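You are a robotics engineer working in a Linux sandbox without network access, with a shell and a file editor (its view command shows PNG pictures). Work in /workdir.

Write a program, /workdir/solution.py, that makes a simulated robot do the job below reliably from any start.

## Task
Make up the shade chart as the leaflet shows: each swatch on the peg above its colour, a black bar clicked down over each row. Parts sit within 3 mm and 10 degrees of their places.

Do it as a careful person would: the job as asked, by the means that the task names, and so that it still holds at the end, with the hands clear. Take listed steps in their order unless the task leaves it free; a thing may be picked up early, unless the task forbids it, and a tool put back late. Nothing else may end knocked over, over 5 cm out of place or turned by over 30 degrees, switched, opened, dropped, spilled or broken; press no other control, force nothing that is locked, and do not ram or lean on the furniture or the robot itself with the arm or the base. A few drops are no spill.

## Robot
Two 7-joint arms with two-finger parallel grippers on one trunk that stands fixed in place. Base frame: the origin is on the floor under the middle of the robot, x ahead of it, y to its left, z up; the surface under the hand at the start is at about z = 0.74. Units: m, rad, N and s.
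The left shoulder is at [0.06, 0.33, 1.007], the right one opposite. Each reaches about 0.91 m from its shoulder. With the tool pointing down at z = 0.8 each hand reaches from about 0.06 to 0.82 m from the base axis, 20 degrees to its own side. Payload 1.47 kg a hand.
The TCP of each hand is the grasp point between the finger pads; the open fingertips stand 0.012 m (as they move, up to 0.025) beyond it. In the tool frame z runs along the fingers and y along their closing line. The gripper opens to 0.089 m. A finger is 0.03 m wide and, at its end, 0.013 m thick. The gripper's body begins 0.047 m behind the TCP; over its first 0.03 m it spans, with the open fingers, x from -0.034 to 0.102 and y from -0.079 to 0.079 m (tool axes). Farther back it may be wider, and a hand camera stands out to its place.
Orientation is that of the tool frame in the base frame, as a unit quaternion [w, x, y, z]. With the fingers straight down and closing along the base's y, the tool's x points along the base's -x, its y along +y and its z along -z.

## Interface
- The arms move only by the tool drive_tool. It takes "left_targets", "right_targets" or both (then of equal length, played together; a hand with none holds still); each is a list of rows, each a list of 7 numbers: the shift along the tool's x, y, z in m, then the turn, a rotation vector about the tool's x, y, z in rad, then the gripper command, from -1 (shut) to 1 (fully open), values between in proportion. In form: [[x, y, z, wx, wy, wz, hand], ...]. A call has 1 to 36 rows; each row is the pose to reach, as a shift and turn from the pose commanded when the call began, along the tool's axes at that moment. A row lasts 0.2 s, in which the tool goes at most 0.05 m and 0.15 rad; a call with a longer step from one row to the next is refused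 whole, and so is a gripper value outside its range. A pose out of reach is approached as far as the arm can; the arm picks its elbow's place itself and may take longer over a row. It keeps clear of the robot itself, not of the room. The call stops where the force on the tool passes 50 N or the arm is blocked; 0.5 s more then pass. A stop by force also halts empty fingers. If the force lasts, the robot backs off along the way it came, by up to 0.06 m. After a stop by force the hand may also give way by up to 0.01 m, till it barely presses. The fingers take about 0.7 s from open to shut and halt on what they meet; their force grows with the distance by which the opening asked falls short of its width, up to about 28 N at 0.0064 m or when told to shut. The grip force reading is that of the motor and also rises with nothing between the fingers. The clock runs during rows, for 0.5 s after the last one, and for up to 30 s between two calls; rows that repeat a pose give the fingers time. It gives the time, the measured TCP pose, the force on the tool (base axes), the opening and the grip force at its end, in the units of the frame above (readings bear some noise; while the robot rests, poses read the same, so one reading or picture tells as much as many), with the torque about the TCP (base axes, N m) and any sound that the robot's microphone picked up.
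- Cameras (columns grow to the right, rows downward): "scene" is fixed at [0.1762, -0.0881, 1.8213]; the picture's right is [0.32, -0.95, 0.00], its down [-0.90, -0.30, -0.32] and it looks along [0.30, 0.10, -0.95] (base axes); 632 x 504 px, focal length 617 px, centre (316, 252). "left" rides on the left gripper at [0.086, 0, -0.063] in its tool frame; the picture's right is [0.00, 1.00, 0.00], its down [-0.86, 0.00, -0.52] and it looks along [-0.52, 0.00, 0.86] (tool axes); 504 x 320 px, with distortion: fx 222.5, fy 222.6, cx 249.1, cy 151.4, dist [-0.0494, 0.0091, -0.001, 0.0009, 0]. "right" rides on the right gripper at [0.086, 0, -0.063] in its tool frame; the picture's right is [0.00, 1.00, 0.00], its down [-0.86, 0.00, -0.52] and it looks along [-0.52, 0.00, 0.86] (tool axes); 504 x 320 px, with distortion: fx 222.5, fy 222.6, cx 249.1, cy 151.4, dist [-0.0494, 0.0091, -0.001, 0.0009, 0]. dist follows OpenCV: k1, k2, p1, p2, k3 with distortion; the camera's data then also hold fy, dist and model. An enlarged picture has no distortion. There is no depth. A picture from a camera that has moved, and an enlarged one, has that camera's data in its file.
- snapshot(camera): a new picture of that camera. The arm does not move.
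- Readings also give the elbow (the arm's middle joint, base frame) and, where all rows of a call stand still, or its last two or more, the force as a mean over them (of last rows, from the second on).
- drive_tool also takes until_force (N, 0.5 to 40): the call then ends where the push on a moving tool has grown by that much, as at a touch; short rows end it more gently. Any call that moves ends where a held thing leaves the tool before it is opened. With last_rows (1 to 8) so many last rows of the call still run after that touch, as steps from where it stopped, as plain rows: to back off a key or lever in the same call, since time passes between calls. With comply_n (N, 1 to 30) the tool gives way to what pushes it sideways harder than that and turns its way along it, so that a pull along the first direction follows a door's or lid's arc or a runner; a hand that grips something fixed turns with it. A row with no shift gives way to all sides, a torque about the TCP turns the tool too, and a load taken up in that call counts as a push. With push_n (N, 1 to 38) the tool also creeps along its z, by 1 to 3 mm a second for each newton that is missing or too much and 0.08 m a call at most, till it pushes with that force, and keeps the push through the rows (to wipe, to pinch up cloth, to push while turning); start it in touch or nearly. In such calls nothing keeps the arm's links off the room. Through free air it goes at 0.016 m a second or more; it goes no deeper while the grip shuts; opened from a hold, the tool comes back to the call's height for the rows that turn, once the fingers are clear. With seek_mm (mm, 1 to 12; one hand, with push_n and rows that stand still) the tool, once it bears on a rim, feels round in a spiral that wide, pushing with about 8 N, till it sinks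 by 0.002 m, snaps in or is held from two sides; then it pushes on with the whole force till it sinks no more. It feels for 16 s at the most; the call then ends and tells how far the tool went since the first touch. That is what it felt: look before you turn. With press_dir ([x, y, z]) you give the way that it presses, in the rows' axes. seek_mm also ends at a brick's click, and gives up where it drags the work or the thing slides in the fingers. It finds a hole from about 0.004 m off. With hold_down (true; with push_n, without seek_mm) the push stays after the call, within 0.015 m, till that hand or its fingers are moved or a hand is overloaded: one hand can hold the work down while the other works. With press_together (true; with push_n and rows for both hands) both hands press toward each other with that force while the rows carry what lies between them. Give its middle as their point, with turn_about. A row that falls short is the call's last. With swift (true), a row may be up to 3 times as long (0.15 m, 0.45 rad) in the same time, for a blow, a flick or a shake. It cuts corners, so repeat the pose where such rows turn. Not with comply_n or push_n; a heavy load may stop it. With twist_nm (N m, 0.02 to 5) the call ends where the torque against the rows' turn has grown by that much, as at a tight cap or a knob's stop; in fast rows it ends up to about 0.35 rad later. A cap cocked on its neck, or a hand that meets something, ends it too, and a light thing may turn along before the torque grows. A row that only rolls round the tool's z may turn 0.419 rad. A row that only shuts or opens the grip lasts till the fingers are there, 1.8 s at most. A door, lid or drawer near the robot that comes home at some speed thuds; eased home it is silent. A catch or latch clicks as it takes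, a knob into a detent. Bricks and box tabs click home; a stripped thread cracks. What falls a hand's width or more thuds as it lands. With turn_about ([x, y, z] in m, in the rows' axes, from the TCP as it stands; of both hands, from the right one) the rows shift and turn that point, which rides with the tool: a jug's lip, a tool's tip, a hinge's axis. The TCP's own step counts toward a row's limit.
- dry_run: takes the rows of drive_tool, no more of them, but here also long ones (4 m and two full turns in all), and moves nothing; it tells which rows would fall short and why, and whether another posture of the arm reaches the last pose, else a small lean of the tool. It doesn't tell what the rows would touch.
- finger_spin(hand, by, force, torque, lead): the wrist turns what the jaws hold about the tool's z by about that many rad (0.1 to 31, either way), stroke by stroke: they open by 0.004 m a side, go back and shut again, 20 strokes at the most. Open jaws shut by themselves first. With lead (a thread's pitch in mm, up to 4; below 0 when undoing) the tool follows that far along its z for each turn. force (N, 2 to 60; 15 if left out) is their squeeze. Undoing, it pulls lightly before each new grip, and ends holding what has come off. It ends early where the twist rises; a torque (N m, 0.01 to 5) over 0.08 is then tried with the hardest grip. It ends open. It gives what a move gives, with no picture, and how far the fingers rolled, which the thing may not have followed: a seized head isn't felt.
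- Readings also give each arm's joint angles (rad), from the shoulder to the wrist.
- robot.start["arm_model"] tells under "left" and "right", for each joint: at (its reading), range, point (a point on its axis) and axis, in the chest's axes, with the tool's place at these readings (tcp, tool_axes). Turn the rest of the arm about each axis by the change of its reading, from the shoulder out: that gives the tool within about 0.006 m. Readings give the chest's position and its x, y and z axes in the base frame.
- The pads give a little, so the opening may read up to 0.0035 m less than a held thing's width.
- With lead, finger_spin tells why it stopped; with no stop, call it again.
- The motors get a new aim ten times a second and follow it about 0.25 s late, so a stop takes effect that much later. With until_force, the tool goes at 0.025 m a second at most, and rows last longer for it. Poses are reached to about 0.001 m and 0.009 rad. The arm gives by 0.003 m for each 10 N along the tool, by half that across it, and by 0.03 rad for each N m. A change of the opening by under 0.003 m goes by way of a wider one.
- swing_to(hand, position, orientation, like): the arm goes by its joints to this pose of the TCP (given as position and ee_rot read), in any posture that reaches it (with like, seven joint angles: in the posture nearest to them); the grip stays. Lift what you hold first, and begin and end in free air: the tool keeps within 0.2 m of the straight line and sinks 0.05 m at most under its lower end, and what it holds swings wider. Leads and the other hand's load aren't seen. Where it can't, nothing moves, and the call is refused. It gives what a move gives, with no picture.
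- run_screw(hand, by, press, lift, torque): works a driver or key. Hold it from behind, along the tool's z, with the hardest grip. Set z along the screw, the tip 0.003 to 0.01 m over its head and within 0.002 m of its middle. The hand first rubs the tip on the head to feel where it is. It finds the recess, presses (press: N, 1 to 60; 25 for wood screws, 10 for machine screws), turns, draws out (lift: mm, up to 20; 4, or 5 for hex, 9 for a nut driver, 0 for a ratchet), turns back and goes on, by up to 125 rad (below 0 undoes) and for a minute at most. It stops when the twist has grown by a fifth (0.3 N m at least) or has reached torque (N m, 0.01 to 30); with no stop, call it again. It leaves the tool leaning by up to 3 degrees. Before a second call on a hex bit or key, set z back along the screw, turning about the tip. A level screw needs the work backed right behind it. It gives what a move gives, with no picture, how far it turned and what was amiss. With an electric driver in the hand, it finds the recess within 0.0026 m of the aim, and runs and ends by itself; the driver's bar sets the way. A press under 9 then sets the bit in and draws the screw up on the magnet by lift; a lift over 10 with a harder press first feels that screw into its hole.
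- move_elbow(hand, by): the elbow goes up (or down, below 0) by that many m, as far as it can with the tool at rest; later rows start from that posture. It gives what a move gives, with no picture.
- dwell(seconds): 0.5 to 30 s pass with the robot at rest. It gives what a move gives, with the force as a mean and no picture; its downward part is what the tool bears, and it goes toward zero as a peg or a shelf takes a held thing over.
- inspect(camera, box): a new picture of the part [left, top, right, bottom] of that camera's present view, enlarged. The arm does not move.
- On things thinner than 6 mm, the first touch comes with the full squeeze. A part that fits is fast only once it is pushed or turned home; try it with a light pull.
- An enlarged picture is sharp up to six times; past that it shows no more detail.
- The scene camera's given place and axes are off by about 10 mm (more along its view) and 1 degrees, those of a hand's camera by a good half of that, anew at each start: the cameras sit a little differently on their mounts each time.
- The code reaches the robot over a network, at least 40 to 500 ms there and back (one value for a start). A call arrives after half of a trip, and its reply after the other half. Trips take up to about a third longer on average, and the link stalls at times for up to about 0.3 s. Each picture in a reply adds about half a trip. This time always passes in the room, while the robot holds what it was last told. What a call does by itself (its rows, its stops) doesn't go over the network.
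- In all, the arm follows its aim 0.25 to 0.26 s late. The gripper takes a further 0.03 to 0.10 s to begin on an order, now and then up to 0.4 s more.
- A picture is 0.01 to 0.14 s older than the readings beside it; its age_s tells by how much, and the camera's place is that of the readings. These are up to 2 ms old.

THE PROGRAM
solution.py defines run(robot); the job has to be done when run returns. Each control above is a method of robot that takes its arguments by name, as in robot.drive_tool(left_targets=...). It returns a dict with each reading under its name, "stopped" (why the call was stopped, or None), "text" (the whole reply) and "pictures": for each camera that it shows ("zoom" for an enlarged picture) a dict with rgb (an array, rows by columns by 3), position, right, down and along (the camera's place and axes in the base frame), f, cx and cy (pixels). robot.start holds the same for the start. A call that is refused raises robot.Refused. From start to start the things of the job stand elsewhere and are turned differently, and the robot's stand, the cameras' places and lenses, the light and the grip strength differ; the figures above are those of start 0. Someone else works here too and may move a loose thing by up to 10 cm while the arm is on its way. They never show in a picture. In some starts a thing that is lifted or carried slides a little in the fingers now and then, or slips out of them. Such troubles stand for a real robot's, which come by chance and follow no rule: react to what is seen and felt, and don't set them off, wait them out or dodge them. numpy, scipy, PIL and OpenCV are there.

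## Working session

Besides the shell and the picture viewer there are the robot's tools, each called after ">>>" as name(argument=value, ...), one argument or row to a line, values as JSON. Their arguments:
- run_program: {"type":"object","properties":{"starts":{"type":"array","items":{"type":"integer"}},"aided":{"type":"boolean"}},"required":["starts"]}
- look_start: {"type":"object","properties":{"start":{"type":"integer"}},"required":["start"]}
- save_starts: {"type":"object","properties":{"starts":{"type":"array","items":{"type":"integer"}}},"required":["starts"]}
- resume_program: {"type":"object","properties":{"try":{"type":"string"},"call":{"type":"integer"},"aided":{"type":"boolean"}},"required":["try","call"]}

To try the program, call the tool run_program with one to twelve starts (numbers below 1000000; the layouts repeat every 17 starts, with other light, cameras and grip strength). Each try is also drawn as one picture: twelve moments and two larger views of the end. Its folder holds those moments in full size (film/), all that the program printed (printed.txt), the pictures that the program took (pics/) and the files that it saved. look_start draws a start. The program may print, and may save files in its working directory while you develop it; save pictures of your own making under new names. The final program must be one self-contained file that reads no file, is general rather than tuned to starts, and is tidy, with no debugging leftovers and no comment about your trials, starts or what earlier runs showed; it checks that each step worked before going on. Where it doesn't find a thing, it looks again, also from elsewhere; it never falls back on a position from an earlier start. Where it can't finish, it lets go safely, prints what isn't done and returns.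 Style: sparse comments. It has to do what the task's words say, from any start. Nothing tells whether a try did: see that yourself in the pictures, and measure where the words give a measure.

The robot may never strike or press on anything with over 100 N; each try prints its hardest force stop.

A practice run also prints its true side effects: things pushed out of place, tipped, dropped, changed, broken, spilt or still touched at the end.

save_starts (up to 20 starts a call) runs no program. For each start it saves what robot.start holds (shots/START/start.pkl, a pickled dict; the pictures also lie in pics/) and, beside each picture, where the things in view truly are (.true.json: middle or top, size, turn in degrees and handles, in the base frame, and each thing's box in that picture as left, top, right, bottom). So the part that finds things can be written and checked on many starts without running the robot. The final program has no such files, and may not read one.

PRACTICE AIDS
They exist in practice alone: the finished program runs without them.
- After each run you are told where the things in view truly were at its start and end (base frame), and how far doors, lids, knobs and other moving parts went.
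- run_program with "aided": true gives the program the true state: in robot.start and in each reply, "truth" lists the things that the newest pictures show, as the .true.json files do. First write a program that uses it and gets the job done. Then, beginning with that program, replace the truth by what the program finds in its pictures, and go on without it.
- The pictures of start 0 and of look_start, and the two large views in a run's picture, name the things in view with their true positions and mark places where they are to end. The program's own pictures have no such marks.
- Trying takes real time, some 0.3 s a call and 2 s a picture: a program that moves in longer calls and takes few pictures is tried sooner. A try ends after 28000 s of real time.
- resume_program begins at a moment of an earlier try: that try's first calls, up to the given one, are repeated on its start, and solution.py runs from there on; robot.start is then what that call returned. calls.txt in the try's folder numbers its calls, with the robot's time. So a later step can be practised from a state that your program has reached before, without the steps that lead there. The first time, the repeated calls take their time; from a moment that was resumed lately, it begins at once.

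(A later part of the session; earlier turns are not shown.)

>>> run_program(
  starts=[51,56,62,63,65,66],
  aided=true,
)

```text
start 51: the program ran to its end; ended at 2831 s after 1265 calls; force stops 0; side effects: none; picture: runs/030_start51/film.png
truly, at the start (base frame, m): shade board middle [0.504, -0.091, 0.759], turned -93.0 degrees; black swatch middle [0.775, 0.28, 0.746], turned 105.0 degrees; brown swatch middle [0.484, 0.096, 0.746], turned -176.0 degrees; beige swatch middle [0.398, 0.277, 0.746], turned -148.0 degrees; white swatch middle [0.636, 0.126, 0.746], turned -50.0 degrees; red swatch middle [0.528, 0.229, 0.746], turned -104.0 degrees; orange swatch middle [0.411, 0.369, 0.746], turned -77.0 degrees; yellow swatch middle [0.522, 0.295, 0.746], turned 91.0 degrees; pink swatch middle [0.618, 0.419, 0.746], turned -61.0 degrees; purple swatch middle [0.624, 0.221, 0.746], turned 88.0 degrees; blue swatch middle [0.637, 0.29, 0.746], turned -88.0 degrees; green swatch middle [0.746, 0.189, 0.746], turned -23.0 degrees; grey swatch middle [0.417, 0.095, 0.746], turned -34.0 degrees; clamp bar middle [0.488, -0.278, 0.754], turned 3.0 degrees; clamp bar middle [0.49, -0.32, 0.754], turned 3.0 degrees; clamp bar middle [0.481, -0.433, 0.75], turned -144.0 degrees
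truly, at the end (base frame, m): shade board middle [0.505, -0.091, 0.759], turned -94.0 degrees; black swatch middle [0.59, -0.028, 0.76], turned -93.0 degrees; brown swatch middle [0.587, -0.074, 0.76], turned -94.0 degrees; beige swatch middle [0.585, -0.12, 0.76], turned -93.0 degrees; white swatch middle [0.581, -0.165, 0.76], turned -94.0 degrees; red swatch middle [0.505, -0.023, 0.76], turned -94.0 degrees; orange swatch middle [0.502, -0.068, 0.76], turned -94.0 degrees; yellow swatch middle [0.499, -0.114, 0.76], turned -94.0 degrees; pink swatch middle [0.496, -0.16, 0.76], turned -94.0 degrees; purple swatch middle [0.418, -0.017, 0.76], turned -93.0 degrees; blue swatch middle [0.416, -0.063, 0.76], turned -94.0 degrees; green swatch middle [0.412, -0.109, 0.76], turned -94.0 degrees; grey swatch middle [0.41, -0.155, 0.76], turned -94.0 degrees; clamp bar middle [0.609, -0.098, 0.771], turned 87.0 degrees; clamp bar middle [0.523, -0.092, 0.771], turned 87.0 degrees; clamp bar middle [0.437, -0.087, 0.771], turned -93.0 degrees
t 2831.1 cpu 969 calls 1265 pics 328 effort 14 19 1 7 1 5 1 11 1 1 5 1 6 2 6 D 1shift 1turn D D 2shift D 4shift 8shift D D ['268:pick_up:something is in the way of the fingers', '297:pick_up:something is in the way of the fingers', '328:pick_up:something is in the way of the fingers', '612:pick_up:the fingers closed to 0.000 m', '707:hover_over_seat:it slipped out of the fingers', '740:hover_over_seat:it slipped out of the fingers']

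start 56: the program ran to its end; ended at 1680 s after 844 calls; force stops 0; side effects: none; picture: runs/030_start56/film.png
truly, at the start (base frame, m): shade board middle [0.564, -0.075, 0.759], turned 96.0 degrees; black swatch middle [0.437, 0.412, 0.746], turned 158.0 degrees; brown swatch middle [0.445, 0.116, 0.746], turned -58.0 degrees; beige swatch middle [0.509, 0.35, 0.746], turned 142.0 degrees; white swatch middle [0.619, 0.122, 0.746], turned -96.0 degrees; red swatch middle [0.537, 0.226, 0.746], turned 149.0 degrees; orange swatch middle [0.473, 0.245, 0.746], turned 9.0 degrees; yellow swatch middle [0.612, 0.299, 0.746], turned 78.0 degrees; pink swatch middle [0.395, 0.31, 0.746], turned 9.0 degrees; purple swatch middle [0.54, 0.422, 0.746], turned -96.0 degrees; blue swatch middle [0.771, 0.231, 0.746], turned 62.0 degrees; green swatch middle [0.695, 0.225, 0.746], turned 167.0 degrees; grey swatch middle [0.396, 0.188, 0.746], turned -118.0 degrees; clamp bar middle [0.505, -0.406, 0.744], turned -169.0 degrees; clamp bar middle [0.588, -0.305, 0.754], turned 4.0 degrees; clamp bar middle [0.591, -0.347, 0.754], turned 4.0 degrees
truly, at the end (base frame, m): shade board middle [0.497, -0.051, 0.759], turned 96.0 degrees; black swatch middle [0.424, -0.128, 0.76], turned 95.0 degrees; brown swatch middle [0.419, -0.081, 0.76], turned 96.0 degrees; beige swatch middle [0.414, -0.036, 0.76], turned 96.0 degrees; white swatch middle [0.409, 0.01, 0.76], turned 96.0 degrees; red swatch middle [0.509, -0.12, 0.76], turned 95.0 degrees; orange swatch middle [0.504, -0.073, 0.76], turned 96.0 degrees; yellow swatch middle [0.5, -0.028, 0.76], turned 95.0 degrees; pink swatch middle [0.494, 0.019, 0.76], turned 96.0 degrees;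 purple swatch middle [0.594, -0.111, 0.76], turned 96.0 degrees; blue swatch middle [0.59, -0.065, 0.76], turned 96.0 degrees; green swatch middle [0.585, -0.019, 0.76], turned 96.0 degrees; grey swatch middle [0.58, 0.027, 0.76], turned 96.0 degrees; clamp bar middle [0.394, -0.061, 0.771], turned -84.0 degrees; clamp bar middle [0.479, -0.053, 0.771], turned 96.0 degrees; clamp bar middle [0.564, -0.044, 0.771], turned 96.0 degrees
t 1679.5 cpu 563 calls 844 pics 211 effort 2 5 5 1 1 1 1 1 9 1 1 1 10 2 2 D D 9shift D 9shift D ['619:pick_up:something is in the way of the fingers']

start 62: the program ran to its end; ended at 3225 s after 1536 calls; force stops 0; side effects: none; picture: runs/030_start62/film.png
truly, at the start (base frame, m): shade board middle [0.601, -0.105, 0.759], turned -92.0 degrees; black swatch middle [0.47, 0.293, 0.746], turned -153.0 degrees; brown swatch middle [0.563, 0.097, 0.746], turned -86.0 degrees; beige swatch middle [0.464, 0.425, 0.746], turned -61.0 degrees; white swatch middle [0.643, 0.239, 0.746], turned -65.0 degrees; red swatch middle [0.661, 0.393, 0.746], turned -179.0 degrees; orange swatch middle [0.475, 0.104, 0.746], turned -116.0 degrees; yellow swatch middle [0.629, 0.162, 0.746], turned 46.0 degrees; pink swatch middle [0.846, 0.187, 0.746], turned -93.0 degrees; purple swatch middle [0.461, 0.225, 0.746], turned -92.0 degrees; blue swatch middle [0.568, 0.412, 0.746], turned 108.0 degrees; green swatch middle [0.794, 0.131, 0.746], turned -66.0 degrees; grey swatch middle [0.516, 0.169, 0.746], turned 100.0 degrees; clamp bar middle [0.549, -0.461, 0.744], turned 176.0 degrees; clamp bar middle [0.664, -0.314, 0.754], turned 174.0 degrees; clamp bar middle [0.528, -0.393, 0.744], turned 0.0 degrees
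truly, at the end (base frame, m): shade board middle [0.601, -0.105, 0.759], turned -92.0 degrees; black swatch middle [0.685, -0.036, 0.76], turned -99.0 degrees; brown swatch middle [0.683, -0.085, 0.76], turned -92.0 degrees; beige swatch middle [0.68, -0.131, 0.76], turned -92.0 degrees; white swatch middle [0.679, -0.176, 0.76], turned -95.0 degrees; red swatch middle [0.599, -0.035, 0.76], turned -92.0 degrees; orange swatch middle [0.596, -0.081, 0.76], turned -92.0 degrees; yellow swatch middle [0.594, -0.127, 0.76], turned -92.0 degrees; pink swatch middle [0.593, -0.173, 0.76], turned -94.0 degrees; purple swatch middle [0.513, -0.033, 0.76], turned -92.0 degrees; blue swatch middle [0.51, -0.078, 0.76], turned -92.0 degrees; green swatch middle [0.509, -0.124, 0.76], turned -92.0 degrees; grey swatch middle [0.507, -0.17, 0.76], turned -92.0 degrees; clamp bar middle [0.705, -0.109, 0.771], turned -92.0 degrees; clamp bar middle [0.533, -0.102, 0.771], turned -92.0 degrees; clamp bar middle [0.618, -0.105, 0.771], turned 88.0 degrees
t 3224.8 cpu 1084 calls 1536 pics 381 effort 2 5 19 11 1 1 9 1 1 7 1 1 18 10 2 3shift D D D 4shift 4turn D 7shift D 10turn D D D D 7shift D D ['79:pick_up:the fingers closed to 0.000 m', '298:set_down:it slipped out of the fingers', '1350:hover_over_seat:it has shifted in the fingers']

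start 63: the program ran to its end; ended at 2017 s after 1046 calls; force stops 0; side effects: none; picture: runs/030_start63/film.png
truly, at the start (base frame, m): shade board middle [0.518, -0.092, 0.759], turned -91.0 degrees; black swatch middle [0.443, 0.177, 0.746], turned 49.0 degrees; brown swatch middle [0.689, 0.352, 0.746], turned -60.0 degrees; beige swatch middle [0.361, 0.141, 0.746], turned 2.0 degrees; white swatch middle [0.53, 0.094, 0.746], turned 145.0 degrees; red swatch middle [0.723, 0.144, 0.746], turned 170.0 degrees; orange swatch middle [0.561, 0.372, 0.746], turned 121.0 degrees; yellow swatch middle [0.553, 0.191, 0.746], turned -6.0 degrees; pink swatch middle [0.465, 0.089, 0.746], turned 12.0 degrees; purple swatch middle [0.62, 0.072, 0.746], turned -87.0 degrees; blue swatch middle [0.412, 0.373, 0.746], turned -114.0 degrees; green swatch middle [0.721, 0.074, 0.746], turned -85.0 degrees; grey swatch middle [0.743, 0.235, 0.746], turned 165.0 degrees; clamp bar middle [0.471, -0.274, 0.754], turned 5.0 degrees; clamp bar middle [0.475, -0.316, 0.754], turned 5.0 degrees; clamp bar middle [0.693, -0.421, 0.744], turned 30.0 degrees
truly, at the end (base frame, m): shade board middle [0.518, -0.092, 0.759], turned -91.0 degrees; black swatch middle [0.6, -0.023, 0.76], turned -91.0 degrees; brown swatch middle [0.6, -0.07, 0.76], turned -91.0 degrees; beige swatch middle [0.598, -0.115, 0.76], turned -91.0 degrees; white swatch middle [0.598, -0.162, 0.76], turned -91.0 degrees; red swatch middle [0.514, -0.022, 0.76], turned -93.0 degrees; orange swatch middle [0.514, -0.069, 0.76], turned -89.0 degrees; yellow swatch middle [0.513, -0.115, 0.76], turned -92.0 degrees; pink swatch middle [0.512, -0.16, 0.76], turned -91.0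 degrees; purple swatch middle [0.428, -0.021, 0.76], turned -92.0 degrees; blue swatch middle [0.427, -0.067, 0.76], turned -92.0 degrees; green swatch middle [0.427, -0.113, 0.76], turned -91.0 degrees; grey swatch middle [0.426, -0.159, 0.76], turned -91.0 degrees; clamp bar middle [0.536, -0.092, 0.771], turned 89.0 degrees; clamp bar middle [0.45, -0.09, 0.771], turned 89.0 degrees; clamp bar middle [0.622, -0.093, 0.771], turned 89.0 degrees
t 2017.1 cpu 750 calls 1046 pics 269 effort 2 1 19 1 1 1 1 11 1 5 1 1 2 6 2 D 3turn D 3shift D 3shift D 8shift 8turn 8turn D D []

start 65: the program ran to its end; ended at 1410 s after 752 calls; force stops 0; side effects: none; picture: runs/030_start65/film.png
truly, at the start (base frame, m): shade board middle [0.418, -0.085, 0.759], turned -90.0 degrees; black swatch middle [0.212, 0.136, 0.746], turned 152.0 degrees; brown swatch middle [0.486, 0.179, 0.746], turned -98.0 degrees; beige swatch middle [0.693, 0.176, 0.746], turned 112.0 degrees; white swatch middle [0.556, 0.167, 0.746], turned 2.0 degrees; red swatch middle [0.235, 0.389, 0.746], turned -105.0 degrees; orange swatch middle [0.476, 0.381, 0.746], turned 18.0 degrees; yellow swatch middle [0.351, 0.375, 0.746], turned -41.0 degrees; pink swatch middle [0.388, 0.19, 0.746], turned -97.0 degrees; purple swatch middle [0.294, 0.165, 0.746], turned 10.0 degrees; blue swatch middle [0.379, 0.094, 0.746], turned 65.0 degrees; green swatch middle [0.473, 0.099, 0.746], turned -156.0 degrees; grey swatch middle [0.445, 0.273, 0.746], turned -146.0 degrees; clamp bar middle [0.458, -0.266, 0.754], turned -8.0 degrees; clamp bar middle [0.3, -0.42, 0.744], turned 10.0 degrees; clamp bar middle [0.316, -0.313, 0.754], turned 1.0 degrees
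truly, at the end (base frame, m): shade board middle [0.418, -0.085, 0.759], turned -90.0 degrees; black swatch middle [0.499, -0.015, 0.76], turned -93.0 degrees; brown swatch middle [0.499, -0.061, 0.76], turned -90.0 degrees; beige swatch middle [0.498, -0.109, 0.76], turned -87.0 degrees; white swatch middle [0.498, -0.153, 0.76], turned -90.0 degrees; red swatch middle [0.413, -0.016, 0.76], turned -90.0 degrees; orange swatch middle [0.413, -0.061, 0.76], turned -91.0 degrees; yellow swatch middle [0.413, -0.107, 0.76], turned -91.0 degrees; pink swatch middle [0.412, -0.154, 0.76], turned -90.0 degrees; purple swatch middle [0.327, -0.015, 0.76], turned -90.0 degrees; blue swatch middle [0.327, -0.062, 0.76], turned -90.0 degrees; green swatch middle [0.327, -0.108, 0.76], turned -90.0 degrees; grey swatch middle [0.326, -0.153, 0.76], turned -90.0 degrees; clamp bar middle [0.436, -0.085, 0.771], turned 90.0 degrees; clamp bar middle [0.522, -0.085, 0.771], turned 90.0 degrees; clamp bar middle [0.35, -0.085, 0.771], turned 90.0 degrees
t 1409.9 cpu 470 calls 752 pics 168 effort 2 1 9 1 1 1 1 7 1 1 1 1 2 2 2 3shift 3shift D 8shift ['116:set_down:it slipped out of the fingers', '163:set_down:it slipped out of the fingers']

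start 66: the program ran to its end; ended at 1972 s after 958 calls; force stops 0; side effects: none; picture: runs/030_start66/film.png
truly, at the start (base frame, m): shade board middle [0.554, -0.097, 0.759], turned -89.0 degrees; black swatch middle [0.384, 0.372, 0.746], turned 65.0 degrees; brown swatch middle [0.658, 0.169, 0.746], turned 15.0 degrees; beige swatch middle [0.479, 0.082, 0.746], turned 126.0 degrees; white swatch middle [0.574, 0.136, 0.746], turned -56.0 degrees; red swatch middle [0.759, 0.211, 0.746], turned 108.0 degrees; orange swatch middle [0.763, 0.329, 0.746], turned 70.0 degrees; yellow swatch middle [0.466, 0.361, 0.746], turned -23.0 degrees; pink swatch middle [0.531, 0.235, 0.746], turned -4.0 degrees; purple swatch middle [0.44, 0.166, 0.746], turned -13.0 degrees; blue swatch middle [0.658, 0.259, 0.746], turned 176.0 degrees; green swatch middle [0.571, 0.402, 0.746], turned -101.0 degrees; grey swatch middle [0.451, 0.274, 0.746], turned -173.0 degrees; clamp bar middle [0.634, -0.437, 0.744], turned 1.0 degrees; clamp bar middle [0.535, -0.308, 0.754], turned -6.0 degrees; clamp bar middle [0.532, -0.375, 0.751], turned -173.0 degrees
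truly, at the end (base frame, m): shade board middle [0.554, -0.097, 0.759], turned -89.0 degrees; black swatch middle [0.634, -0.027, 0.76], turned -90.0 degrees; brown swatch middle [0.635, -0.073, 0.76], turned -90.0 degrees; beige swatch middle [0.635, -0.12, 0.76], turned -89.0 degrees; white swatch middle [0.636, -0.165, 0.76], turned -90.0 degrees; red swatch middle [0.549, -0.028, 0.76], turned -90.0 degrees; orange swatch middle [0.548, -0.074, 0.76], turned -90.0 degrees; yellow swatch middle [0.549, -0.12, 0.76], turned -90.0 degrees; pink swatch middle [0.549, -0.167, 0.76], turned -90.0 degrees; purple swatch middle [0.463, -0.029, 0.76], turned -90.0 degrees; blue swatch middle [0.462, -0.075, 0.76], turned -90.0 degrees; green swatch middle [0.463, -0.121, 0.76], turned -90.0 degrees; grey swatch middle [0.464, -0.167, 0.76], turned -90.0 degrees; clamp bar middle [0.486, -0.098, 0.771], turned 90.0 degrees; clamp bar middle [0.572, -0.097, 0.771], turned 91.0 degrees; clamp bar middle [0.658, -0.096, 0.771], turned 91.0 degrees
t 1971.7 cpu 674 calls 958 pics 241 effort 2 1 1 10 1 1 1 1 9 1 1 1 6 6 2 D 4turn D 9shift 9turn D D []
```

```bash
cd /workdir; grep -c "leant\|passed its limit" runs/030*/debug.txt; grep -h "NOTE" runs/030*/debug.txt | grep -v "heard" | cut -c1-250 | sed 's/^\[[0-9]* p[0-9]*\]//' | sort | uniq -c | sort -rn | head -20; grep -v "match<review\|follow_board\|fit examine" runs/030_start51/debug.txt | awk -F'[][ ]' '$2>=215 && $2<=385' | grep -v "surveyed\|review\|--- done\|survey leads"| cut -c1-220; grep "match<review.*black" runs/030_start62/debug.txt | cut -c1-150
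```

```text
runs/030_start51/debug.txt:0
runs/030_start56/debug.txt:0
runs/030_start62/debug.txt:0
runs/030_start63/debug.txt:2
runs/030_start65/debug.txt:0
runs/030_start66/debug.txt:0
      2  NOTE swing_to ['swing', 'swing', 'travel'] ['stopped (left hand): the held thing left the tool; the commanded pose is now the measured one'] stopped (left hand): the held thing left the tool; the commanded pose is now the measured one
      1  NOTE swing_to ['swing', 'swing', 'travel'] ['the left forearm leant on something, up to 17 N'] 
      1  NOTE swing_to ['swing', 'swing', 'travel'] ['stopped (right hand): the held thing left the tool; the commanded pose is now the measured one'] stopped (right hand): the held thing left the tool; the commanded pose is now the measured one
      1  NOTE drive_tool ['drive', 'slide', 'rise'] ['the left forearm leant on something, up to 29 N', 'stopped in row 2 (left hand): the arm was blocked (forearm on something outside); the commanded pose is now the measured one'] stopped in row 2 
      1  NOTE drive_tool ['drive', 'slide', 'rise'] ['stopped in row 1 (left hand): the held thing left the tool; the commanded pose is now the measured one'] stopped in row 1 (left hand): the held thing left the tool; the commanded pose is now the 
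      1  NOTE drive_tool ['drive', 'grip', 'pick_up'] ['stopped in row 1 (right hand): the held thing left the tool; the commanded pose is now the measured one'] stopped in row 1 (right hand): the held thing left the tool; the commanded pose is now 
[215 p68]   fit measure_hold<hover_over_seat q 0.78 shift [0.8 0.3 0.3] [-0.   1.3  0.2] true black d [-0.4 -0.4  0.2] yaw 0.2 tilt 1
[222 p68]   descend descend to 0.8 F [ 3.6 -1.5  0.5] off [ 0.7 -0.6] 
[227 p69]   fit match<put_on q 0.90 shift [-1.3 -0.4  0.8] [0.1 0.1 0.7] true black d [ 0.3 -0.4 -0.6] yaw -0.5 tilt 0
[227 p69] === swatch 2 effort 0 t=725.8
[227 p69] handle swatch 2 to_seat True at [0.4858 0.0731 0.74  ] up [0. 0. 1.]
[227 p69] chose left seat least penalty 0.0
[229 p70]   fit match<pick_up q 0.92 shift [-0.5  0.1  0.4] [ 0.2  0.3 -0.3] true brown d [ 0.5 -0.1 -0.6] yaw -0.4 tilt 0
[234 p70]   descend descend to 0.7 F [-0.2 -0.8 -0.6] off [-1.1 -0.3] 
[235 p70] picked left seat opening 0.0159 held [ 2.6  0.  27.7] lean 0 cam side -1.0
[235 p70] put_on
[235 p70] hover_over_seat
[238 p70] FORCED DROP swing [ 0.5544 -0.0044  0.8576]
[239 p70] NOTE drive_tool ['drive', 'grip', '_drop'] ['heard: thud'] 
[240 p70] TROUBLE in hover_over_seat Lost forced
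[240 p70] let_go
[241 p70] === swatch 2 effort 3 t=753.9
[257 p78] === swatch 2 effort 4 t=807.9
[257 p78] handle swatch 2 to_seat True at [ 0.5392 -0.002   0.754 ] up [0. 0. 1.]
[263 p81] examined swatch 2 at [ 0.5395 -0.0019  0.7534] up [ 0.0043 -0.0213  0.9998] done False true brown d [ 1.  -0.1  0.7] yaw 0.0 tilt 0
[263 p81] chose left seat least penalty 15.1
[265 p82]   fit match<pick_up q 0.89 shift [-0.1 -0.1  0.6] [ 0.1 -0.2 -0.3] true brown d [ 1.2 -0.1  0.2] yaw 0.3 tilt 0
[268 p82]   descend descend to 16.9 F [ 0.8 -0.3  1.6] off [0.7 0.3] heard: thud
[268 p82] TROUBLE in pick_up Trouble something is in the way of the fingers
[268 p82] let_go
[268 p82] === swatch 2 effort 7 t=840.1
[286 p90] === swatch 2 effort 8 t=888.0
[286 p90] handle swatch 2 to_seat True at [ 0.5389 -0.002   0.754 ] up [0. 0. 1.]
[292 p93] examined swatch 2 at [ 0.5392 -0.0022  0.7539] up [ 0.0149 -0.0035  0.9999] done False true brown d [ 0.7 -0.2  0.5] yaw 0.1 tilt 0
[292 p93] chose left seat least penalty 15.3
[294 p94]   fit match<pick_up q 0.93 shift [ 0.1 -0.2 -0.2] [-0.1 -0.1  0.1] true brown d [ 0.6 -0.1  0.7] yaw 0.1 tilt 0
[297 p94]   descend descend to 18.8 F [ 0.8 -0.1  0.9] off [-0.5 -1. ] heard: thud
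[297 p94] TROUBLE in pick_up Trouble something is in the way of the fingers
[297 p94] let_go
[297 p94] === swatch 2 effort 11 t=916.8
[317 p103] === swatch 2 effort 12 t=978.5
[317 p103] handle swatch 2 to_seat True at [ 0.5391 -0.002   0.754 ] up [0. 0. 1.]
[323 p106] examined swatch 2 at [ 0.5393 -0.0019  0.7537] up [ 0.0109 -0.0111  0.9999] done False true brown d [ 0.8 -0.   0.5] yaw 0.1 tilt 0
[323 p106] chose right seat least penalty 15.2
[326 p107]   fit match<pick_up q 0.91 shift [0.4 1.4 0.3] [0.2 0.3 0.3] true brown d [ 0.4 -1.3  0.1] yaw -0.2 tilt 0
[328 p107]   descend descend to 19.8 F [-0.2  0.   0.6] off [-1.2  0.2] 
[328 p107] TROUBLE in pick_up Trouble something is in the way of the fingers
[328 p107] let_go
[328 p107] === swatch 2 effort 15 t=1015.3
[346 p115] === swatch 2 effort 16 t=1061.7
[346 p115] handle swatch 2 to_seat True at [ 0.5396 -0.0022  0.754 ] up [0. 0. 1.]
[352 p118] examined swatch 2 at [ 0.5394 -0.002   0.7536] up [ 0.01   -0.008   0.9999] done False true brown d [ 0.9 -0.2  0.6] yaw 0.2 tilt 0
[352 p118] chose left shift least penalty 13.3
[354 p119]   fit match<pick_up q 0.84 shift [-0.2  0.1  0. ] [-0.   0.1  0.1] true brown d [ 1.1 -0.3  0.5] yaw 0.1 tilt 0
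[359 p119]   descend descend to 0.3 F [ 0.1  0.  -0.9] off [-0.5 -0.5] heard: thud
[366 p119] picked left shift opening 0.0199 held [ 11.1 -20.3  33.2] lean 14 cam side -0.0
[366 p119] set_down
[374 p119]   descend descend to -0.1 F [-1.3  0.6  0.5] off [0.4 0.1] heard: thud
[377 p119] === swatch 2 effort 17 t=1131.0
[86 p25]   fit match<review q 0.89 shift [0.2 0.4 0.3] [0.2 0.2 0.9] true black d [ 0.5  0.3 -0. ] yaw -0.6 tilt 0
[154 p42]   fit match<review q 0.88 shift [0.1 0.3 0.3] [0.2 0.1 0.9] true black d [0.7 0.5 0. ] yaw -0.6 tilt 0
[190 p54]   fit match<review q 0.91 shift [ 0.4 -0.1 -0.1] [0.1 0.2 0.2] true black d [0.4 0.2 0.3] yaw -0.9 tilt 0
[261 p72]   fit match<review q 0.98 shift [0.  0.1 0.2] [0.2 0.1 0.8] true black d [0.7 0.8 0.1] yaw -0.5 tilt 0
[303 p84]   fit match<review q 0.96 shift [0.3 0.1 0.3] [0.2 0.1 0.8] true black d [ 0.7  0.7 -0. ] yaw -0.6 tilt 0
[357 p96]   fit match<review q 0.96 shift [-0.   0.1  0.3] [0.2 0.1 0.9] true black d [ 0.9  0.7 -0. ] yaw -0.6 tilt 0
[480 p123]   fit match<review q 0.93 shift [0.3 0.2 0.3] [ 0.2 -0.1  0.8] true black d [0.5 0.7 0.1] yaw -0.5 tilt 0
[533 p136]   fit match<review q 0.97 shift [0.2 0.3 0.3] [0.2 0.1 0.8] true black d [ 0.7  0.8 -0. ] yaw -0.5 tilt 0
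[653 p164]   fit match<review q 0.89 shift [0.2 0.  0.3] [ 0.2 -0.1  0.8] true black d [0.5 0.8 0.1] yaw -0.5 tilt 0
[697 p175]   fit match<review q 0.98 shift [0.2 0.1 0.2] [0.2 0.1 0.8] true black d [0.8 0.6 0.1] yaw -0.5 tilt 0
[809 p205]   fit match<review q 0.96 shift [0.2 0.2 0.3] [0.2 0.1 0.9] true black d [ 0.9  1.  -0. ] yaw -0.6 tilt 0
[841 p215]   fit match<review q 0.97 shift [-0.  -0.   0.3] [0.2 0.1 0.8] true black d [ 0.6  0.8 -0. ] yaw -0.5 tilt 0
[884 p229]   fit match<review q 0.96 shift [0.1 0.2 0.3] [0.2 0.1 0.8] true black d [ 0.7  0.5 -0. ] yaw -0.5 tilt 0
[930 p244]   fit match<review q 0.89 shift [0.1 0.  0.1] [0.2 0.  1.3] true black d [0.7 0.8 0.2] yaw -1.0 tilt 0
[956 p249]   fit match<review q 0.94 shift [0.  0.2 0.3] [0.2 0.1 0.8] true black d [0.6 0.6 0. ] yaw -0.5 tilt 0
[1041 p274]   fit match<review q 0.92 shift [0.1 0.1 0.3] [0.2 0.1 0.8] true black d [0.8 0.2 0. ] yaw -0.5 tilt 0
[1126 p295]   fit match<review q 0.96 shift [-0.3 -0.1  0.3] [0.2 0.1 0.8] true black d [1.  0.6 0. ] yaw -0.6 tilt 0
[1204 p318]   fit match<review q 0.99 shift [ 0.1 -0.2  0.2] [0.1 0.1 1. ] true black d [0.9 0.7 0.1] yaw -0.8 tilt 0
```

```bash
cd /workdir; grep -B14 -A6 "leant" runs/030_start63/debug.txt | grep -v "match<review\|follow_board\|fit examine" | cut -c1-260; echo; grep -v "match<review\|fit examine\|fit_bar<find" runs/030_start62/debug.txt | awk -F'[][ ]' '$2>=1120 && $2<=1290' | cut -c1-200
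```

```text
[80 p25]   fit measure_hold<hover_over_seat q 0.84 shift [-2.   1.  -0.2] [ 0.   0.6 -0.2] true brown d [ 2.2 -1.  -1. ] yaw 0.4 tilt 0
[86 p25]   descend descend to 0.6 F [ 0.3 -0.2 -0.8] off [-0.3 -0.2] 
[91 p26]   fit match<put_on q 0.89 shift [ 0.2 -0.5  0.6] [0.2 0.  0.2] true brown d [ 1.4 -0.1 -0.2] yaw -0.0 tilt 0
[91 p26] --- done True
[91 p26] === swatch 3 effort 0 t=230.8
[91 p26] handle swatch 3 to_seat True at [0.3603 0.1647 0.74  ] up [0. 0. 1.]
[91 p26] chose left seat least penalty 0.1
[93 p27]   fit match<pick_up q 0.92 shift [-0.5  0.7 -0.3] [-0.1  0.1 -0.4] true beige d [-0.2 -0.4  0.2] yaw -0.6 tilt 0
[98 p27]   descend descend to 0.1 F [0.  0.8 0.1] off [0.2 0. ] 
[99 p27] picked left seat opening 0.0161 held [ 6.1  0.  28.6] lean 9 cam side -1.0
[99 p27] put_on
[99 p27] hover_over_seat
[101 p27] NOTE drive_tool ['drive', 'slide', 'rise'] ['the left forearm leant on something, up to 29 N', 'stopped in row 2 (left hand): the arm was blocked (forearm on something outside); the commanded pose is now the measured one'] stopped in row 2 (left hand
[102 p27] NOTE swing_to ['swing', 'swing', 'travel'] ['the left forearm leant on something, up to 17 N'] 
[102 p27] FORCED DROP swing [0.4241 0.0839 0.8726]
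[103 p27] NOTE drive_tool ['drive', 'grip', '_drop'] ['heard: thud'] 
[104 p27] TROUBLE in hover_over_seat Lost forced
[104 p27] let_go
[105 p27] --- done False
[105 p27] === swatch 3 effort 3 t=251.3

[1122 p293]   fit match<put_on q 0.93 shift [-0.6  0.2 -0.4] [ 0.  -0.5 -0.2] true beige d [-0.3 -1.1  0.9] yaw 0.6 tilt 0
[1122 p293] --- done True
[1122 p293] === swatch 7 effort 7 t=2429.1
[1122 p293] survey leads []
[1122 p293] review
[1125 p294]   fit follow_board<look_at_board q 1.00 shift [-0.3 -0.9  0. ] [0.  0.  0.1] true shade d [ 0.3 -0.1  0. ] yaw 0.3 tilt 0
[1130 p298] surveyed swatch 7:[0.483 0.205 0.74 ]
[1130 p298] --- done False
[1130 p298] === swatch 7 effort 8 t=2442.0
[1130 p298] handle swatch 7 to_seat True at [0.4833 0.2051 0.74  ] up [0. 0. 1.]
[1136 p301] examined swatch 7 at [0.4834 0.2054 0.7399] up [0.0285 0.0001 0.9996] done False true yellow d [-0.4 -0.1  0.8] yaw -0.8 tilt 0
[1136 p301] chose left seat least penalty 0.1
[1138 p302]   fit match<pick_up q 0.92 shift [ 0.2 -0.4 -0.3] [-0.   0.3  0.3] true yellow d [-0.6  0.5  1. ] yaw -1.2 tilt 0
[1143 p302]   descend descend to 0.2 F [ 0.3  0.1 -0.6] off [-0.3  0. ] 
[1144 p302] picked left seat opening 0.016 held [ 6.4  0.  28.6] lean 10 cam side -1.0
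[1144 p302] put_on
[1144 p302] hover_over_seat
[1148 p303]   fit follow_board<board_stays q 0.90 shift [-0.5 -0.2  0. ] [0. 0. 0.] true shade d [0.8 0.1 0. ] yaw 0.2 tilt 0
[1149 p303]   descend descend to 19.0 F [-0.4  0.1  0. ] off [0.4 0.8] 
[1150 p304]   fit follow_board<board_stays q 0.91 shift [-0.1 -0.3  0. ] [ 0.   0.  -0.1] true shade d [0.9 0.4 0. ] yaw 0.3 tilt 0
[1151 p305]   fit measure_hold<hover_over_seat q 0.70 shift [-0.3 -1.   0.1] [-0.1  1.4  0.5] true yellow d [-0.5  1.3  0.5] yaw -0.4 tilt 2
[1158 p305]   descend descend to 0.0 F [ 4.  -0.4  0.3] off [0.6 0.1] 
[1163 p306]   fit match<put_on q 0.91 shift [-0.6  0.7 -0.1] [ 0.1 -0.2  0.4] true yellow d [0.4 0.6 0.5] yaw -0.1 tilt 0
[1163 p306] --- done True
[1163 p306] === bar 1 effort 13 t=2496.3
[1163 p306] handle bar 1 to_seat True at [0.5665 0.1115 0.74  ] up [0. 0. 1.]
[1163 p306] chose right seat least penalty 0.0
[1167 p307]   fit fit_bar<match q 0.87 shift [-0.  -1.2 -0.6] [ 0.  -0.2  0. ] true clamp d [-0.2  0.6  0.1] yaw -0.3 tilt 180
[1172 p307]   descend descend to -0.4 F [-0.2 -0.3  0.3] off [ 0.2 -0.2] 
[1173 p307] picked right seat opening 0.014 held [-40.    0.   26.1] lean 0 cam side -1.0
[1173 p307] put_on
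[1173 p307] hover_over_seat
[1176 p307] FORCED DROP swing [ 0.6814 -0.0634  0.8531]
[1178 p307] TROUBLE in hover_over_seat Lost forced
[1178 p307] let_go
[1179 p307] --- done False
[1179 p307] === bar 1 effort 16 t=2530.7
[1179 p307] survey leads [array([ 0.6817, -0.0634])]
[1182 p308]   fit follow_board<look_at_board q 0.99 shift [0.4 1.4 0. ] [ 0.  0. -0.] true shade d [ 0.5 -1.   0. ] yaw 0.3 tilt 0
[1200 p316] review
[1203 p317]   fit follow_board<look_at_board q 0.99 shift [-0.2 -0.9  0. ] [0.  0.  0.1] true shade d [ 0.6 -0.1  0. ] yaw 0.2 tilt 0
[1206 p320] surveyed bar 1:[ 0.667 -0.02   0.76 ] bar 2:[ 0.68  -0.334  0.757] bar 3:[ 0.663 -0.314  0.751]
[1206 p320] --- done False
[1206 p320] === bar 1 effort 17 t=2642.5
[1206 p320] handle bar 1 to_seat True at [ 0.667  -0.0205  0.7597] up [-0.1119 -0.0023  0.9937]
[1206 p320] chose right seat least penalty 0.1
[1209 p321]   fit fit_bar<match q 0.82 shift [ 1.9 -1.  -1.1] [-0.  0.  0.] true clamp d [-1.  -0.2  1. ] yaw 0.4 tilt 168
[1214 p321]   descend descend to 0.2 F [-0.1  0.   0.7] off [1.6 0.1] 
[1215 p321] picked right seat opening 0.0144 held [-34.    0.   36.1] lean 5 cam side -1.0
[1215 p321] put_on
[1215 p321] hover_over_seat
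[1219 p322]   fit follow_board<board_stays q 0.93 shift [0.6 0.6 0. ] [ 0.   0.  -0.3] true shade d [ 0.1 -0.7  0. ] yaw 0.5 tilt 0
[1220 p322]   descend descend to 23.7 F [ 0.6 -0.7 -0.5] off [-0.8 -1.8] 
[1221 p323]   fit follow_board<board_stays q 0.84 shift [-0.6  0.4  0. ] [0.  0.  0.1] true shade d [ 0.7 -1.1  0. ] yaw 0.3 tilt 0
[1222 p324]   fit measure_hold<hover_over_seat q 0.72 shift [-0.1  0.5  0.4] [ 0.1 -0.6 -0.5] true clamp d [-1.2 -0.6  1.8] yaw -0.2 tilt 176
[1229 p324]   descend descend to 0.5 F [-2.2  2.3  0.3] off [0.1 0.6] 
[1234 p325]   fit fit_bar<match q 0.85 shift [-1.5 -0.9 -0.6] [ 0.  -0.5  0. ] true clamp d [0.7 0.2 1.4] yaw 0.3 tilt 180
[1234 p325] click_down
[1235 p326]   fit follow_board<board_stays q 0.91 shift [ 0.6 -0.5  0. ] [ 0.   0.  -0.1] true shade d [ 0.1 -0.6  0. ] yaw 0.5 tilt 0
[1245 p326]   descend descend to -0.3 F [-9.2 -1.9 13.4] off [ 0.5 -0.1] 
[1256 p326]   descend descend to -0.2 F [-7.3  0.  13.3] off [-0.  0.] 
[1260 p327]   fit follow_board<board_stays q 0.99 shift [-0.1  0.8  0. ] [0.  0.  0.2] true shade d [ 0.2 -1.4  0. ] yaw 0.3 tilt 0
[1272 p327]   descend descend to -0.4 F [-8.9 -2.1 20.5] off [-0.   0.6] 
[1285 p327]   descend descend to -0.2 F [-7.9 -3.6 19.3] off [0.6 0.7] 
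[1287 p327] --- done True
[1287 p327] === bar 2 effort 0 t=2750.3
[1287 p327] survey leads []
[1290 p328]   fit follow_board<look_at_board q 0.97 shift [-0.  -0.3  0. ] [ 0.  0. -0.] true shade d [ 0.2 -1.1  0. ] yaw 0.3 tilt 0
```

```bash
cd /workdir; grep -n "snap\|click_down$\|=== bar" runs/030_start62/debug.txt | cut -c1-200; for r in runs/02[356]_* runs/030_*; do echo -n "$r "; grep -c "NOTE.*snap" $r/debug.txt; done; tail -30 runs/030_start62/printed.txt | cut -c1-300
```

```text
437:[792 p198] === bar 1 effort 0 t=1669.6
463:[811 p207] === bar 1 effort 1 t=1722.8
475:[826 p208] === bar 1 effort 4 t=1753.3
509:[843 p217] === bar 1 effort 5 t=1807.1
521:[858 p218] === bar 1 effort 8 t=1837.4
553:[886 p231] === bar 1 effort 9 t=1927.7
567:[905 p233] === bar 1 effort 12 t=1962.2
737:[1163 p306] === bar 1 effort 13 t=2496.3
749:[1179 p307] === bar 1 effort 16 t=2530.7
782:[1206 p320] === bar 1 effort 17 t=2642.5
796:[1234 p325] click_down
804:[1287 p327] === bar 2 effort 0 t=2750.3
827:[1303 p335] === bar 2 effort 1 t=2802.3
839:[1318 p336] === bar 2 effort 4 t=2830.0
858:[1334 p344] === bar 2 effort 5 t=2882.3
877:[1362 p348] === bar 2 effort 8 t=2936.1
901:[1388 p360] === bar 2 effort 9 t=3009.1
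915:[1415 p365] click_down
923:[1468 p367] === bar 3 effort 0 t=3110.1
938:[1484 p374] === bar 3 effort 1 t=3152.3
951:[1507 p378] NOTE drive_tool ['drive', 'slide', 'descend'] ['heard: snap'] 
952:[1507 p378]   descend descend to -0.5 F [ 1.4  0.  -1.5] off [ 0.1 -0. ] heard: snap
954:[1512 p379] click_down
956:[1522 p380]   descend descend to -0.3 F [-8.  -3.4 16.5] off [0.3 0.7] heard: snap
957:[1533 p380]   descend descend to -0.1 F [-3.1 -4.5 14.4] off [ 0.7 -0.2] heard: snap
runs/023_start0 3
runs/023_start11 3
runs/023_start14 3
runs/023_start5 3
runs/023_start7 3
runs/023_start9 3
runs/025_start18 3
runs/025_start20 3
runs/025_start21 3
runs/025_start23 3
runs/025_start29 3
runs/025_start30 0
runs/025_start32 3
runs/025_start33 3
runs/026_start34 3
runs/026_start36 2
runs/026_start39 3
runs/026_start42 3
runs/026_start45 3
runs/026_start48 3
runs/030_start51 2
runs/030_start56 2
runs/030_start62 1
runs/030_start63 3
runs/030_start65 3
runs/030_start66 3
t 3224.8 cpu 1084 calls 1536 pics 381 effort 2 5 19 11 1 1 9 1 1 7 1 1 18 10 2 3shift D D D 4shift 4turn D 7shift D 10turn D D D D 7shift D D ['79:pick_up:the fingers closed to 0.000 m', '298:set_down:it slipped out of the fingers', '1350:hover_over_seat:it has shifted in the fingers']
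```

View /workdir/runs/030_start62/film.png

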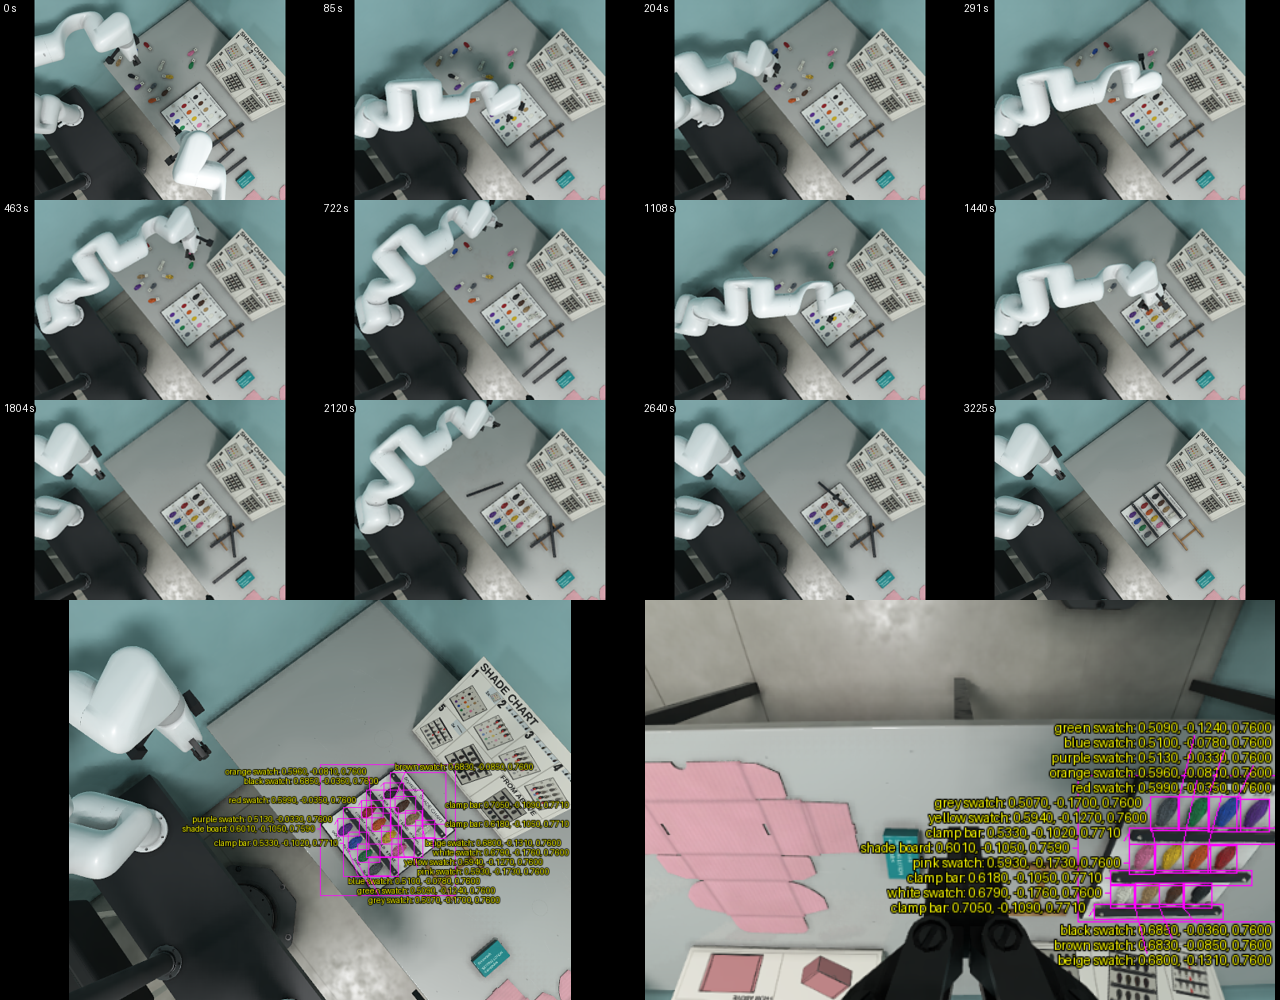

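```bash
cd /workdir; for r in 026_start36 030_start51 030_start56 030_start62 030_start63 030_start66 026_start45; do echo == $r; grep "fit_bar<match\|NOTE.*snap\|FORCED DROP\|click_down$\|slipped" runs/$r/debug.txt | awk '/clamp/{f=1} f' | sed 's/shift.*true clamp//' | cut -c1-110; done
```

```text
== 026_start36
[845 p216]   fit fit_bar<match q 0.78  d [0.4 0.8 0.4] yaw -0.3 tilt 0
[854 p216] FORCED DROP swing [ 0.6831 -0.1648  0.8591]
[877 p226]   fit fit_bar<match q 0.78  d [-0.5  0.6  1.7] yaw 0.4 tilt 173
[886 p226] FORCED DROP swing [ 0.653  -0.1533  0.8525]
[929 p244]   fit fit_bar<match q 0.73  d [0.5 0.3 1.5] yaw 0.4 tilt 171
[956 p248]   fit fit_bar<match q 0.95  d [0.  0.4 1. ] yaw 0.2 tilt 180
[981 p252]   fit fit_bar<match q 0.68  d [-1.2  0.3  1. ] yaw 0.0 tilt 180
[981 p252] click_down
[1054 p263]   fit fit_bar<match q 0.84  d [0.1 1.3 0.4] yaw -0.1 tilt 0
[1074 p266] NOTE drive_tool ['drive', 'slide', 'descend'] ['heard: snap'] 
[1079 p267]   fit fit_bar<match q 0.69  d [-0.5  0.   1. ] yaw 0.3 tilt 0
[1079 p267] click_down
[1120 p276]   fit fit_bar<match q 0.60  d [-0.3 -0.7 -0.3] yaw -0.1 tilt 0
[1140 p279] NOTE drive_tool ['drive', 'slide', 'descend'] ['heard: snap'] 
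[1145 p280]   fit fit_bar<match q 0.74  d [-0.3  0.4  1.1] yaw 0.3 tilt 0
[1145 p280] click_down
== 030_start51
[996 p276]   fit fit_bar<match q 0.92  d [1.3 1.  0.8] yaw 0.2 tilt 5
[1004 p276] TROUBLE in hover_over_seat Lost it slipped out of the fingers
[1027 p286]   fit fit_bar<match q 0.79  d [0.9 1.6 3.1] yaw 0.2 tilt 0
[1052 p290]   fit fit_bar<match q 0.71  d [0.9 0.3 1.1] yaw 0.2 tilt 0
[1052 p290] click_down
[1060 p291] NOTE drive_tool ['drive', 'slide', 'descend'] ['heard: snap'] 
[1093 p300]   fit fit_bar<match q 0.85  d [0.1 1.2 0.3] yaw 0.2 tilt 0
[1113 p303] NOTE drive_tool ['drive', 'slide', 'descend'] ['heard: snap'] 
[1118 p304]   fit fit_bar<match q 0.71  d [1.4 0.5 0.8] yaw 0.4 tilt 0
[1118 p304] click_down
[1158 p313]   fit fit_bar<match q 0.91  d [1.5 0.8 0.7] yaw 0.3 tilt 0
[1167 p313] FORCED DROP swing [ 0.4428 -0.1446  0.8614]
[1187 p321]   fit fit_bar<match q 0.77  d [-0.7 -0.2  1.4] yaw -0.5 tilt 169
[1213 p325]   fit fit_bar<match q 0.90  d [-0.7  0.5  1.9] yaw 0.4 tilt 180
[1213 p325] click_down
== 030_start56
[584 p157]   fit fit_bar<match q 0.62  d [-1.3  1.  -0.7] yaw -0.1 tilt 0
[593 p157] FORCED DROP swing [ 0.5314 -0.2533  0.8474]
[616 p167]   fit fit_bar<match q 0.70 shift [1.  0.2 0.9] [-0.  -0.3 -0.1] 
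[641 p177]   fit fit_bar<match q 0.91 shift [ 0.   0.1 -0. ] [-0.  -0.1 -0. ] 
[666 p181]   fit fit_bar<match q 0.82  d [-0.8 -0.7  1.4] yaw 0.1 tilt 180
[666 p181] click_down
[730 p192]   fit fit_bar<match q 0.95  d [-0.8  0.5  1.2] yaw 0.1 tilt 0
[755 p196]   fit fit_bar<match q 0.77  d [-0.6 -0.3  1.3] yaw -0.1 tilt 0
[755 p196] click_down
[763 p197] NOTE drive_tool ['drive', 'slide', 'descend'] ['heard: snap'] 
[795 p205]   fit fit_bar<match q 0.90  d [ 1.1 -0.5  0.7] yaw 0.0 tilt 0
[815 p208] NOTE drive_tool ['drive', 'slide', 'descend'] ['heard: snap'] 
[820 p209]   fit fit_bar<match q 0.77  d [-0.2 -1.3  0.9] yaw -0.3 tilt 0
[820 p209] click_down
== 030_start62
[814 p208]   fit fit_bar<match q 0.57  d [ 0.1 -0.9 -0.2] yaw 0.4 tilt 0
[823 p208] FORCED DROP swing [ 0.6784 -0.2672  0.8626]
[846 p218]   fit fit_bar<match q 0.58  d [-0.7  0.5 -0.5] yaw 0.4 tilt 0
[855 p218] FORCED DROP swing [ 0.7162 -0.128   0.8621]
[889 p232]   fit fit_bar<match q 0.72  d [-1.  -0.3  1.4] yaw 0.2 tilt 175
[900 p233] FORCED DROP hover [ 0.7064 -0.0519  0.8131]
[935 p247]   fit fit_bar<match q 0.82  d [-0.1 -0.5  1.4] yaw 0.3 tilt 180
[1034 p272] FORCED DROP swing [ 0.655  -0.1306  0.8526]
[1167 p307]   fit fit_bar<match q 0.87  d [-0.2  0.6  0.1] yaw -0.3 tilt 180
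[1176 p307] FORCED DROP swing [ 0.6814 -0.0634  0.8531]
[1209 p321]   fit fit_bar<match q 0.82  d [-1.  -0.2  1. ] yaw 0.4 tilt 168
[1234 p325]   fit fit_bar<match q 0.85  d [0.7 0.2 1.4] yaw 0.3 tilt 180
[1234 p325] click_down
[1306 p336]   fit fit_bar<match q 0.88  d [ 0.2 -0.4  1.6] yaw 0.4 tilt 171
[1315 p336] FORCED DROP swing [ 0.6339 -0.1992  0.8575]
[1337 p345]   fit fit_bar<match q 0.88  d [-1.3 -0.4  0.6] yaw 0.6 tilt 180
[1390 p361]   fit fit_bar<match q 0.88 shift [-0.6 -0.4  0.2] [-0.  0. -0.] 
[1415 p365]   fit fit_bar<match q 0.73  d [-0.  -1.2  1.3] yaw 0.1 tilt 180
[1415 p365] click_down
[1487 p375]   fit fit_bar<match q 0.86  d [0.4 0.5 0.5] yaw 0.0 tilt 0
[1507 p378] NOTE drive_tool ['drive', 'slide', 'descend'] ['heard: snap'] 
[1512 p379]   fit fit_bar<match q 0.76  d [-0.9 -0.1  0.5] yaw 0.4 tilt 0
[1512 p379] click_down
== 030_start63
[834 p227]   fit fit_bar<match q 0.98  d [ 0.2  0.5 -0.2] yaw -0.2 tilt 0
[854 p230] NOTE drive_tool ['drive', 'slide', 'descend'] ['heard: snap'] 
[859 p231]   fit fit_bar<match q 0.84  d [1.  1.1 1.2] yaw 0.1 tilt 0
[859 p231] click_down
[900 p241]   fit fit_bar<match q 0.93  d [ 0.6 -0.4  0.9] yaw -0.3 tilt 0
[909 p241] FORCED DROP swing [ 0.4767 -0.2283  0.8533]
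[932 p250]   fit fit_bar<match q 0.86  d [-0.5  0.   0.2] yaw 0.4 tilt 12
[952 p253] NOTE drive_tool ['drive', 'slide', 'descend'] ['heard: snap'] 
[957 p254]   fit fit_bar<match q 0.61  d [-1.1 -0.1  0.7] yaw 0.0 tilt 0
[957 p254] click_down
[999 p263]   fit fit_bar<match q 0.85  d [-0.4  0.2  0.4] yaw -0.3 tilt 0
[1019 p266] NOTE drive_tool ['drive', 'slide', 'descend'] ['heard: snap'] 
[1024 p267]   fit fit_bar<match q 0.76  d [-0.1  1.2  0.7] yaw -0.2 tilt 0
[1024 p267] click_down
== 030_start66
[616 p153]   fit fit_bar<match q 0.73  d [0.8 0.4 0.3] yaw -0.1 tilt 3
[627 p154] FORCED DROP hover [ 0.6558 -0.0581  0.8146]
[661 p168]   fit fit_bar<match q 0.68  d [0.7 0.1 0.2] yaw 0.1 tilt 8
[731 p194]   fit fit_bar<match q 0.96  d [0.2 0.4 0.7] yaw 0.1 tilt 0
[751 p197] NOTE drive_tool ['drive', 'slide', 'descend'] ['heard: snap'] 
[756 p198]   fit fit_bar<match q 0.71  d [ 1.3 -0.5  1. ] yaw -0.4 tilt 0
[756 p198] click_down
[797 p208]   fit fit_bar<match q 0.80  d [ 0.6 -1.1 -0.1] yaw 0.0 tilt 0
[808 p209] FORCED DROP hover [ 0.5717 -0.0566  0.8139]
[843 p222]   fit fit_bar<match q 0.64  d [-1.   0.4  0.5] yaw 0.5 tilt 0
[863 p225] NOTE drive_tool ['drive', 'slide', 'descend'] ['heard: snap'] 
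[868 p226]   fit fit_bar<match q 0.71  d [-1.6  0.3 -0.1] yaw 0.5 tilt 0
[868 p226] click_down
[910 p235]   fit fit_bar<match q 0.64  d [ 0.6  0.7 -1. ] yaw -0.0 tilt 0
[930 p238] NOTE drive_tool ['drive', 'slide', 'descend'] ['heard: snap'] 
[935 p239]   fit fit_bar<match q 0.67  d [ 0.9 -0.4  1. ] yaw -0.3 tilt 0
[935 p239] click_down
== 026_start45
[665 p171]   fit fit_bar<match q 0.58  d [ 0.7 -0.1 -0.6] yaw 0.4 tilt 0
[685 p174] NOTE drive_tool ['drive', 'slide', 'descend'] ['heard: snap'] 
[690 p175]   fit fit_bar<match q 0.72  d [-0.6  0.7  0.5] yaw 0.4 tilt 0
[690 p175] click_down
[733 p185]   fit fit_bar<match q 0.85  d [ 0.5 -0.2  0.4] yaw 0.0 tilt 0
[742 p185] FORCED DROP swing [ 0.6734 -0.1793  0.8557]
[764 p194]   fit fit_bar<match q 0.82  d [-0.6 -0.6  2.1] yaw 0.6 tilt 11
[772 p194] TROUBLE in hover_over_seat Lost it slipped out of the fingers
[792 p203]   fit fit_bar<match q 0.90  d [ 0.3 -0.   0.5] yaw -0.4 tilt 7
[812 p206] NOTE drive_tool ['drive', 'slide', 'descend'] ['heard: snap'] 
[817 p207]   fit fit_bar<match q 0.79  d [2.6 0.9 1.3] yaw 0.3 tilt 0
[817 p207] click_down
[858 p216]   fit fit_bar<match q 0.60  d [-0.9 -0.5 -0.2] yaw 0.4 tilt 0
[869 p217] FORCED DROP hover [ 0.5358 -0.0621  0.8133]
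[892 p225]   fit fit_bar<match q 0.65  d [-1.2 -0.7  0.6] yaw 0.5 tilt 0
[912 p228] NOTE drive_tool ['drive', 'slide', 'descend'] ['heard: snap'] 
[917 p229]   fit fit_bar<match q 0.64  d [-0.5 -0.6  1. ] yaw 0.6 tilt 0
[917 p229] click_down
```

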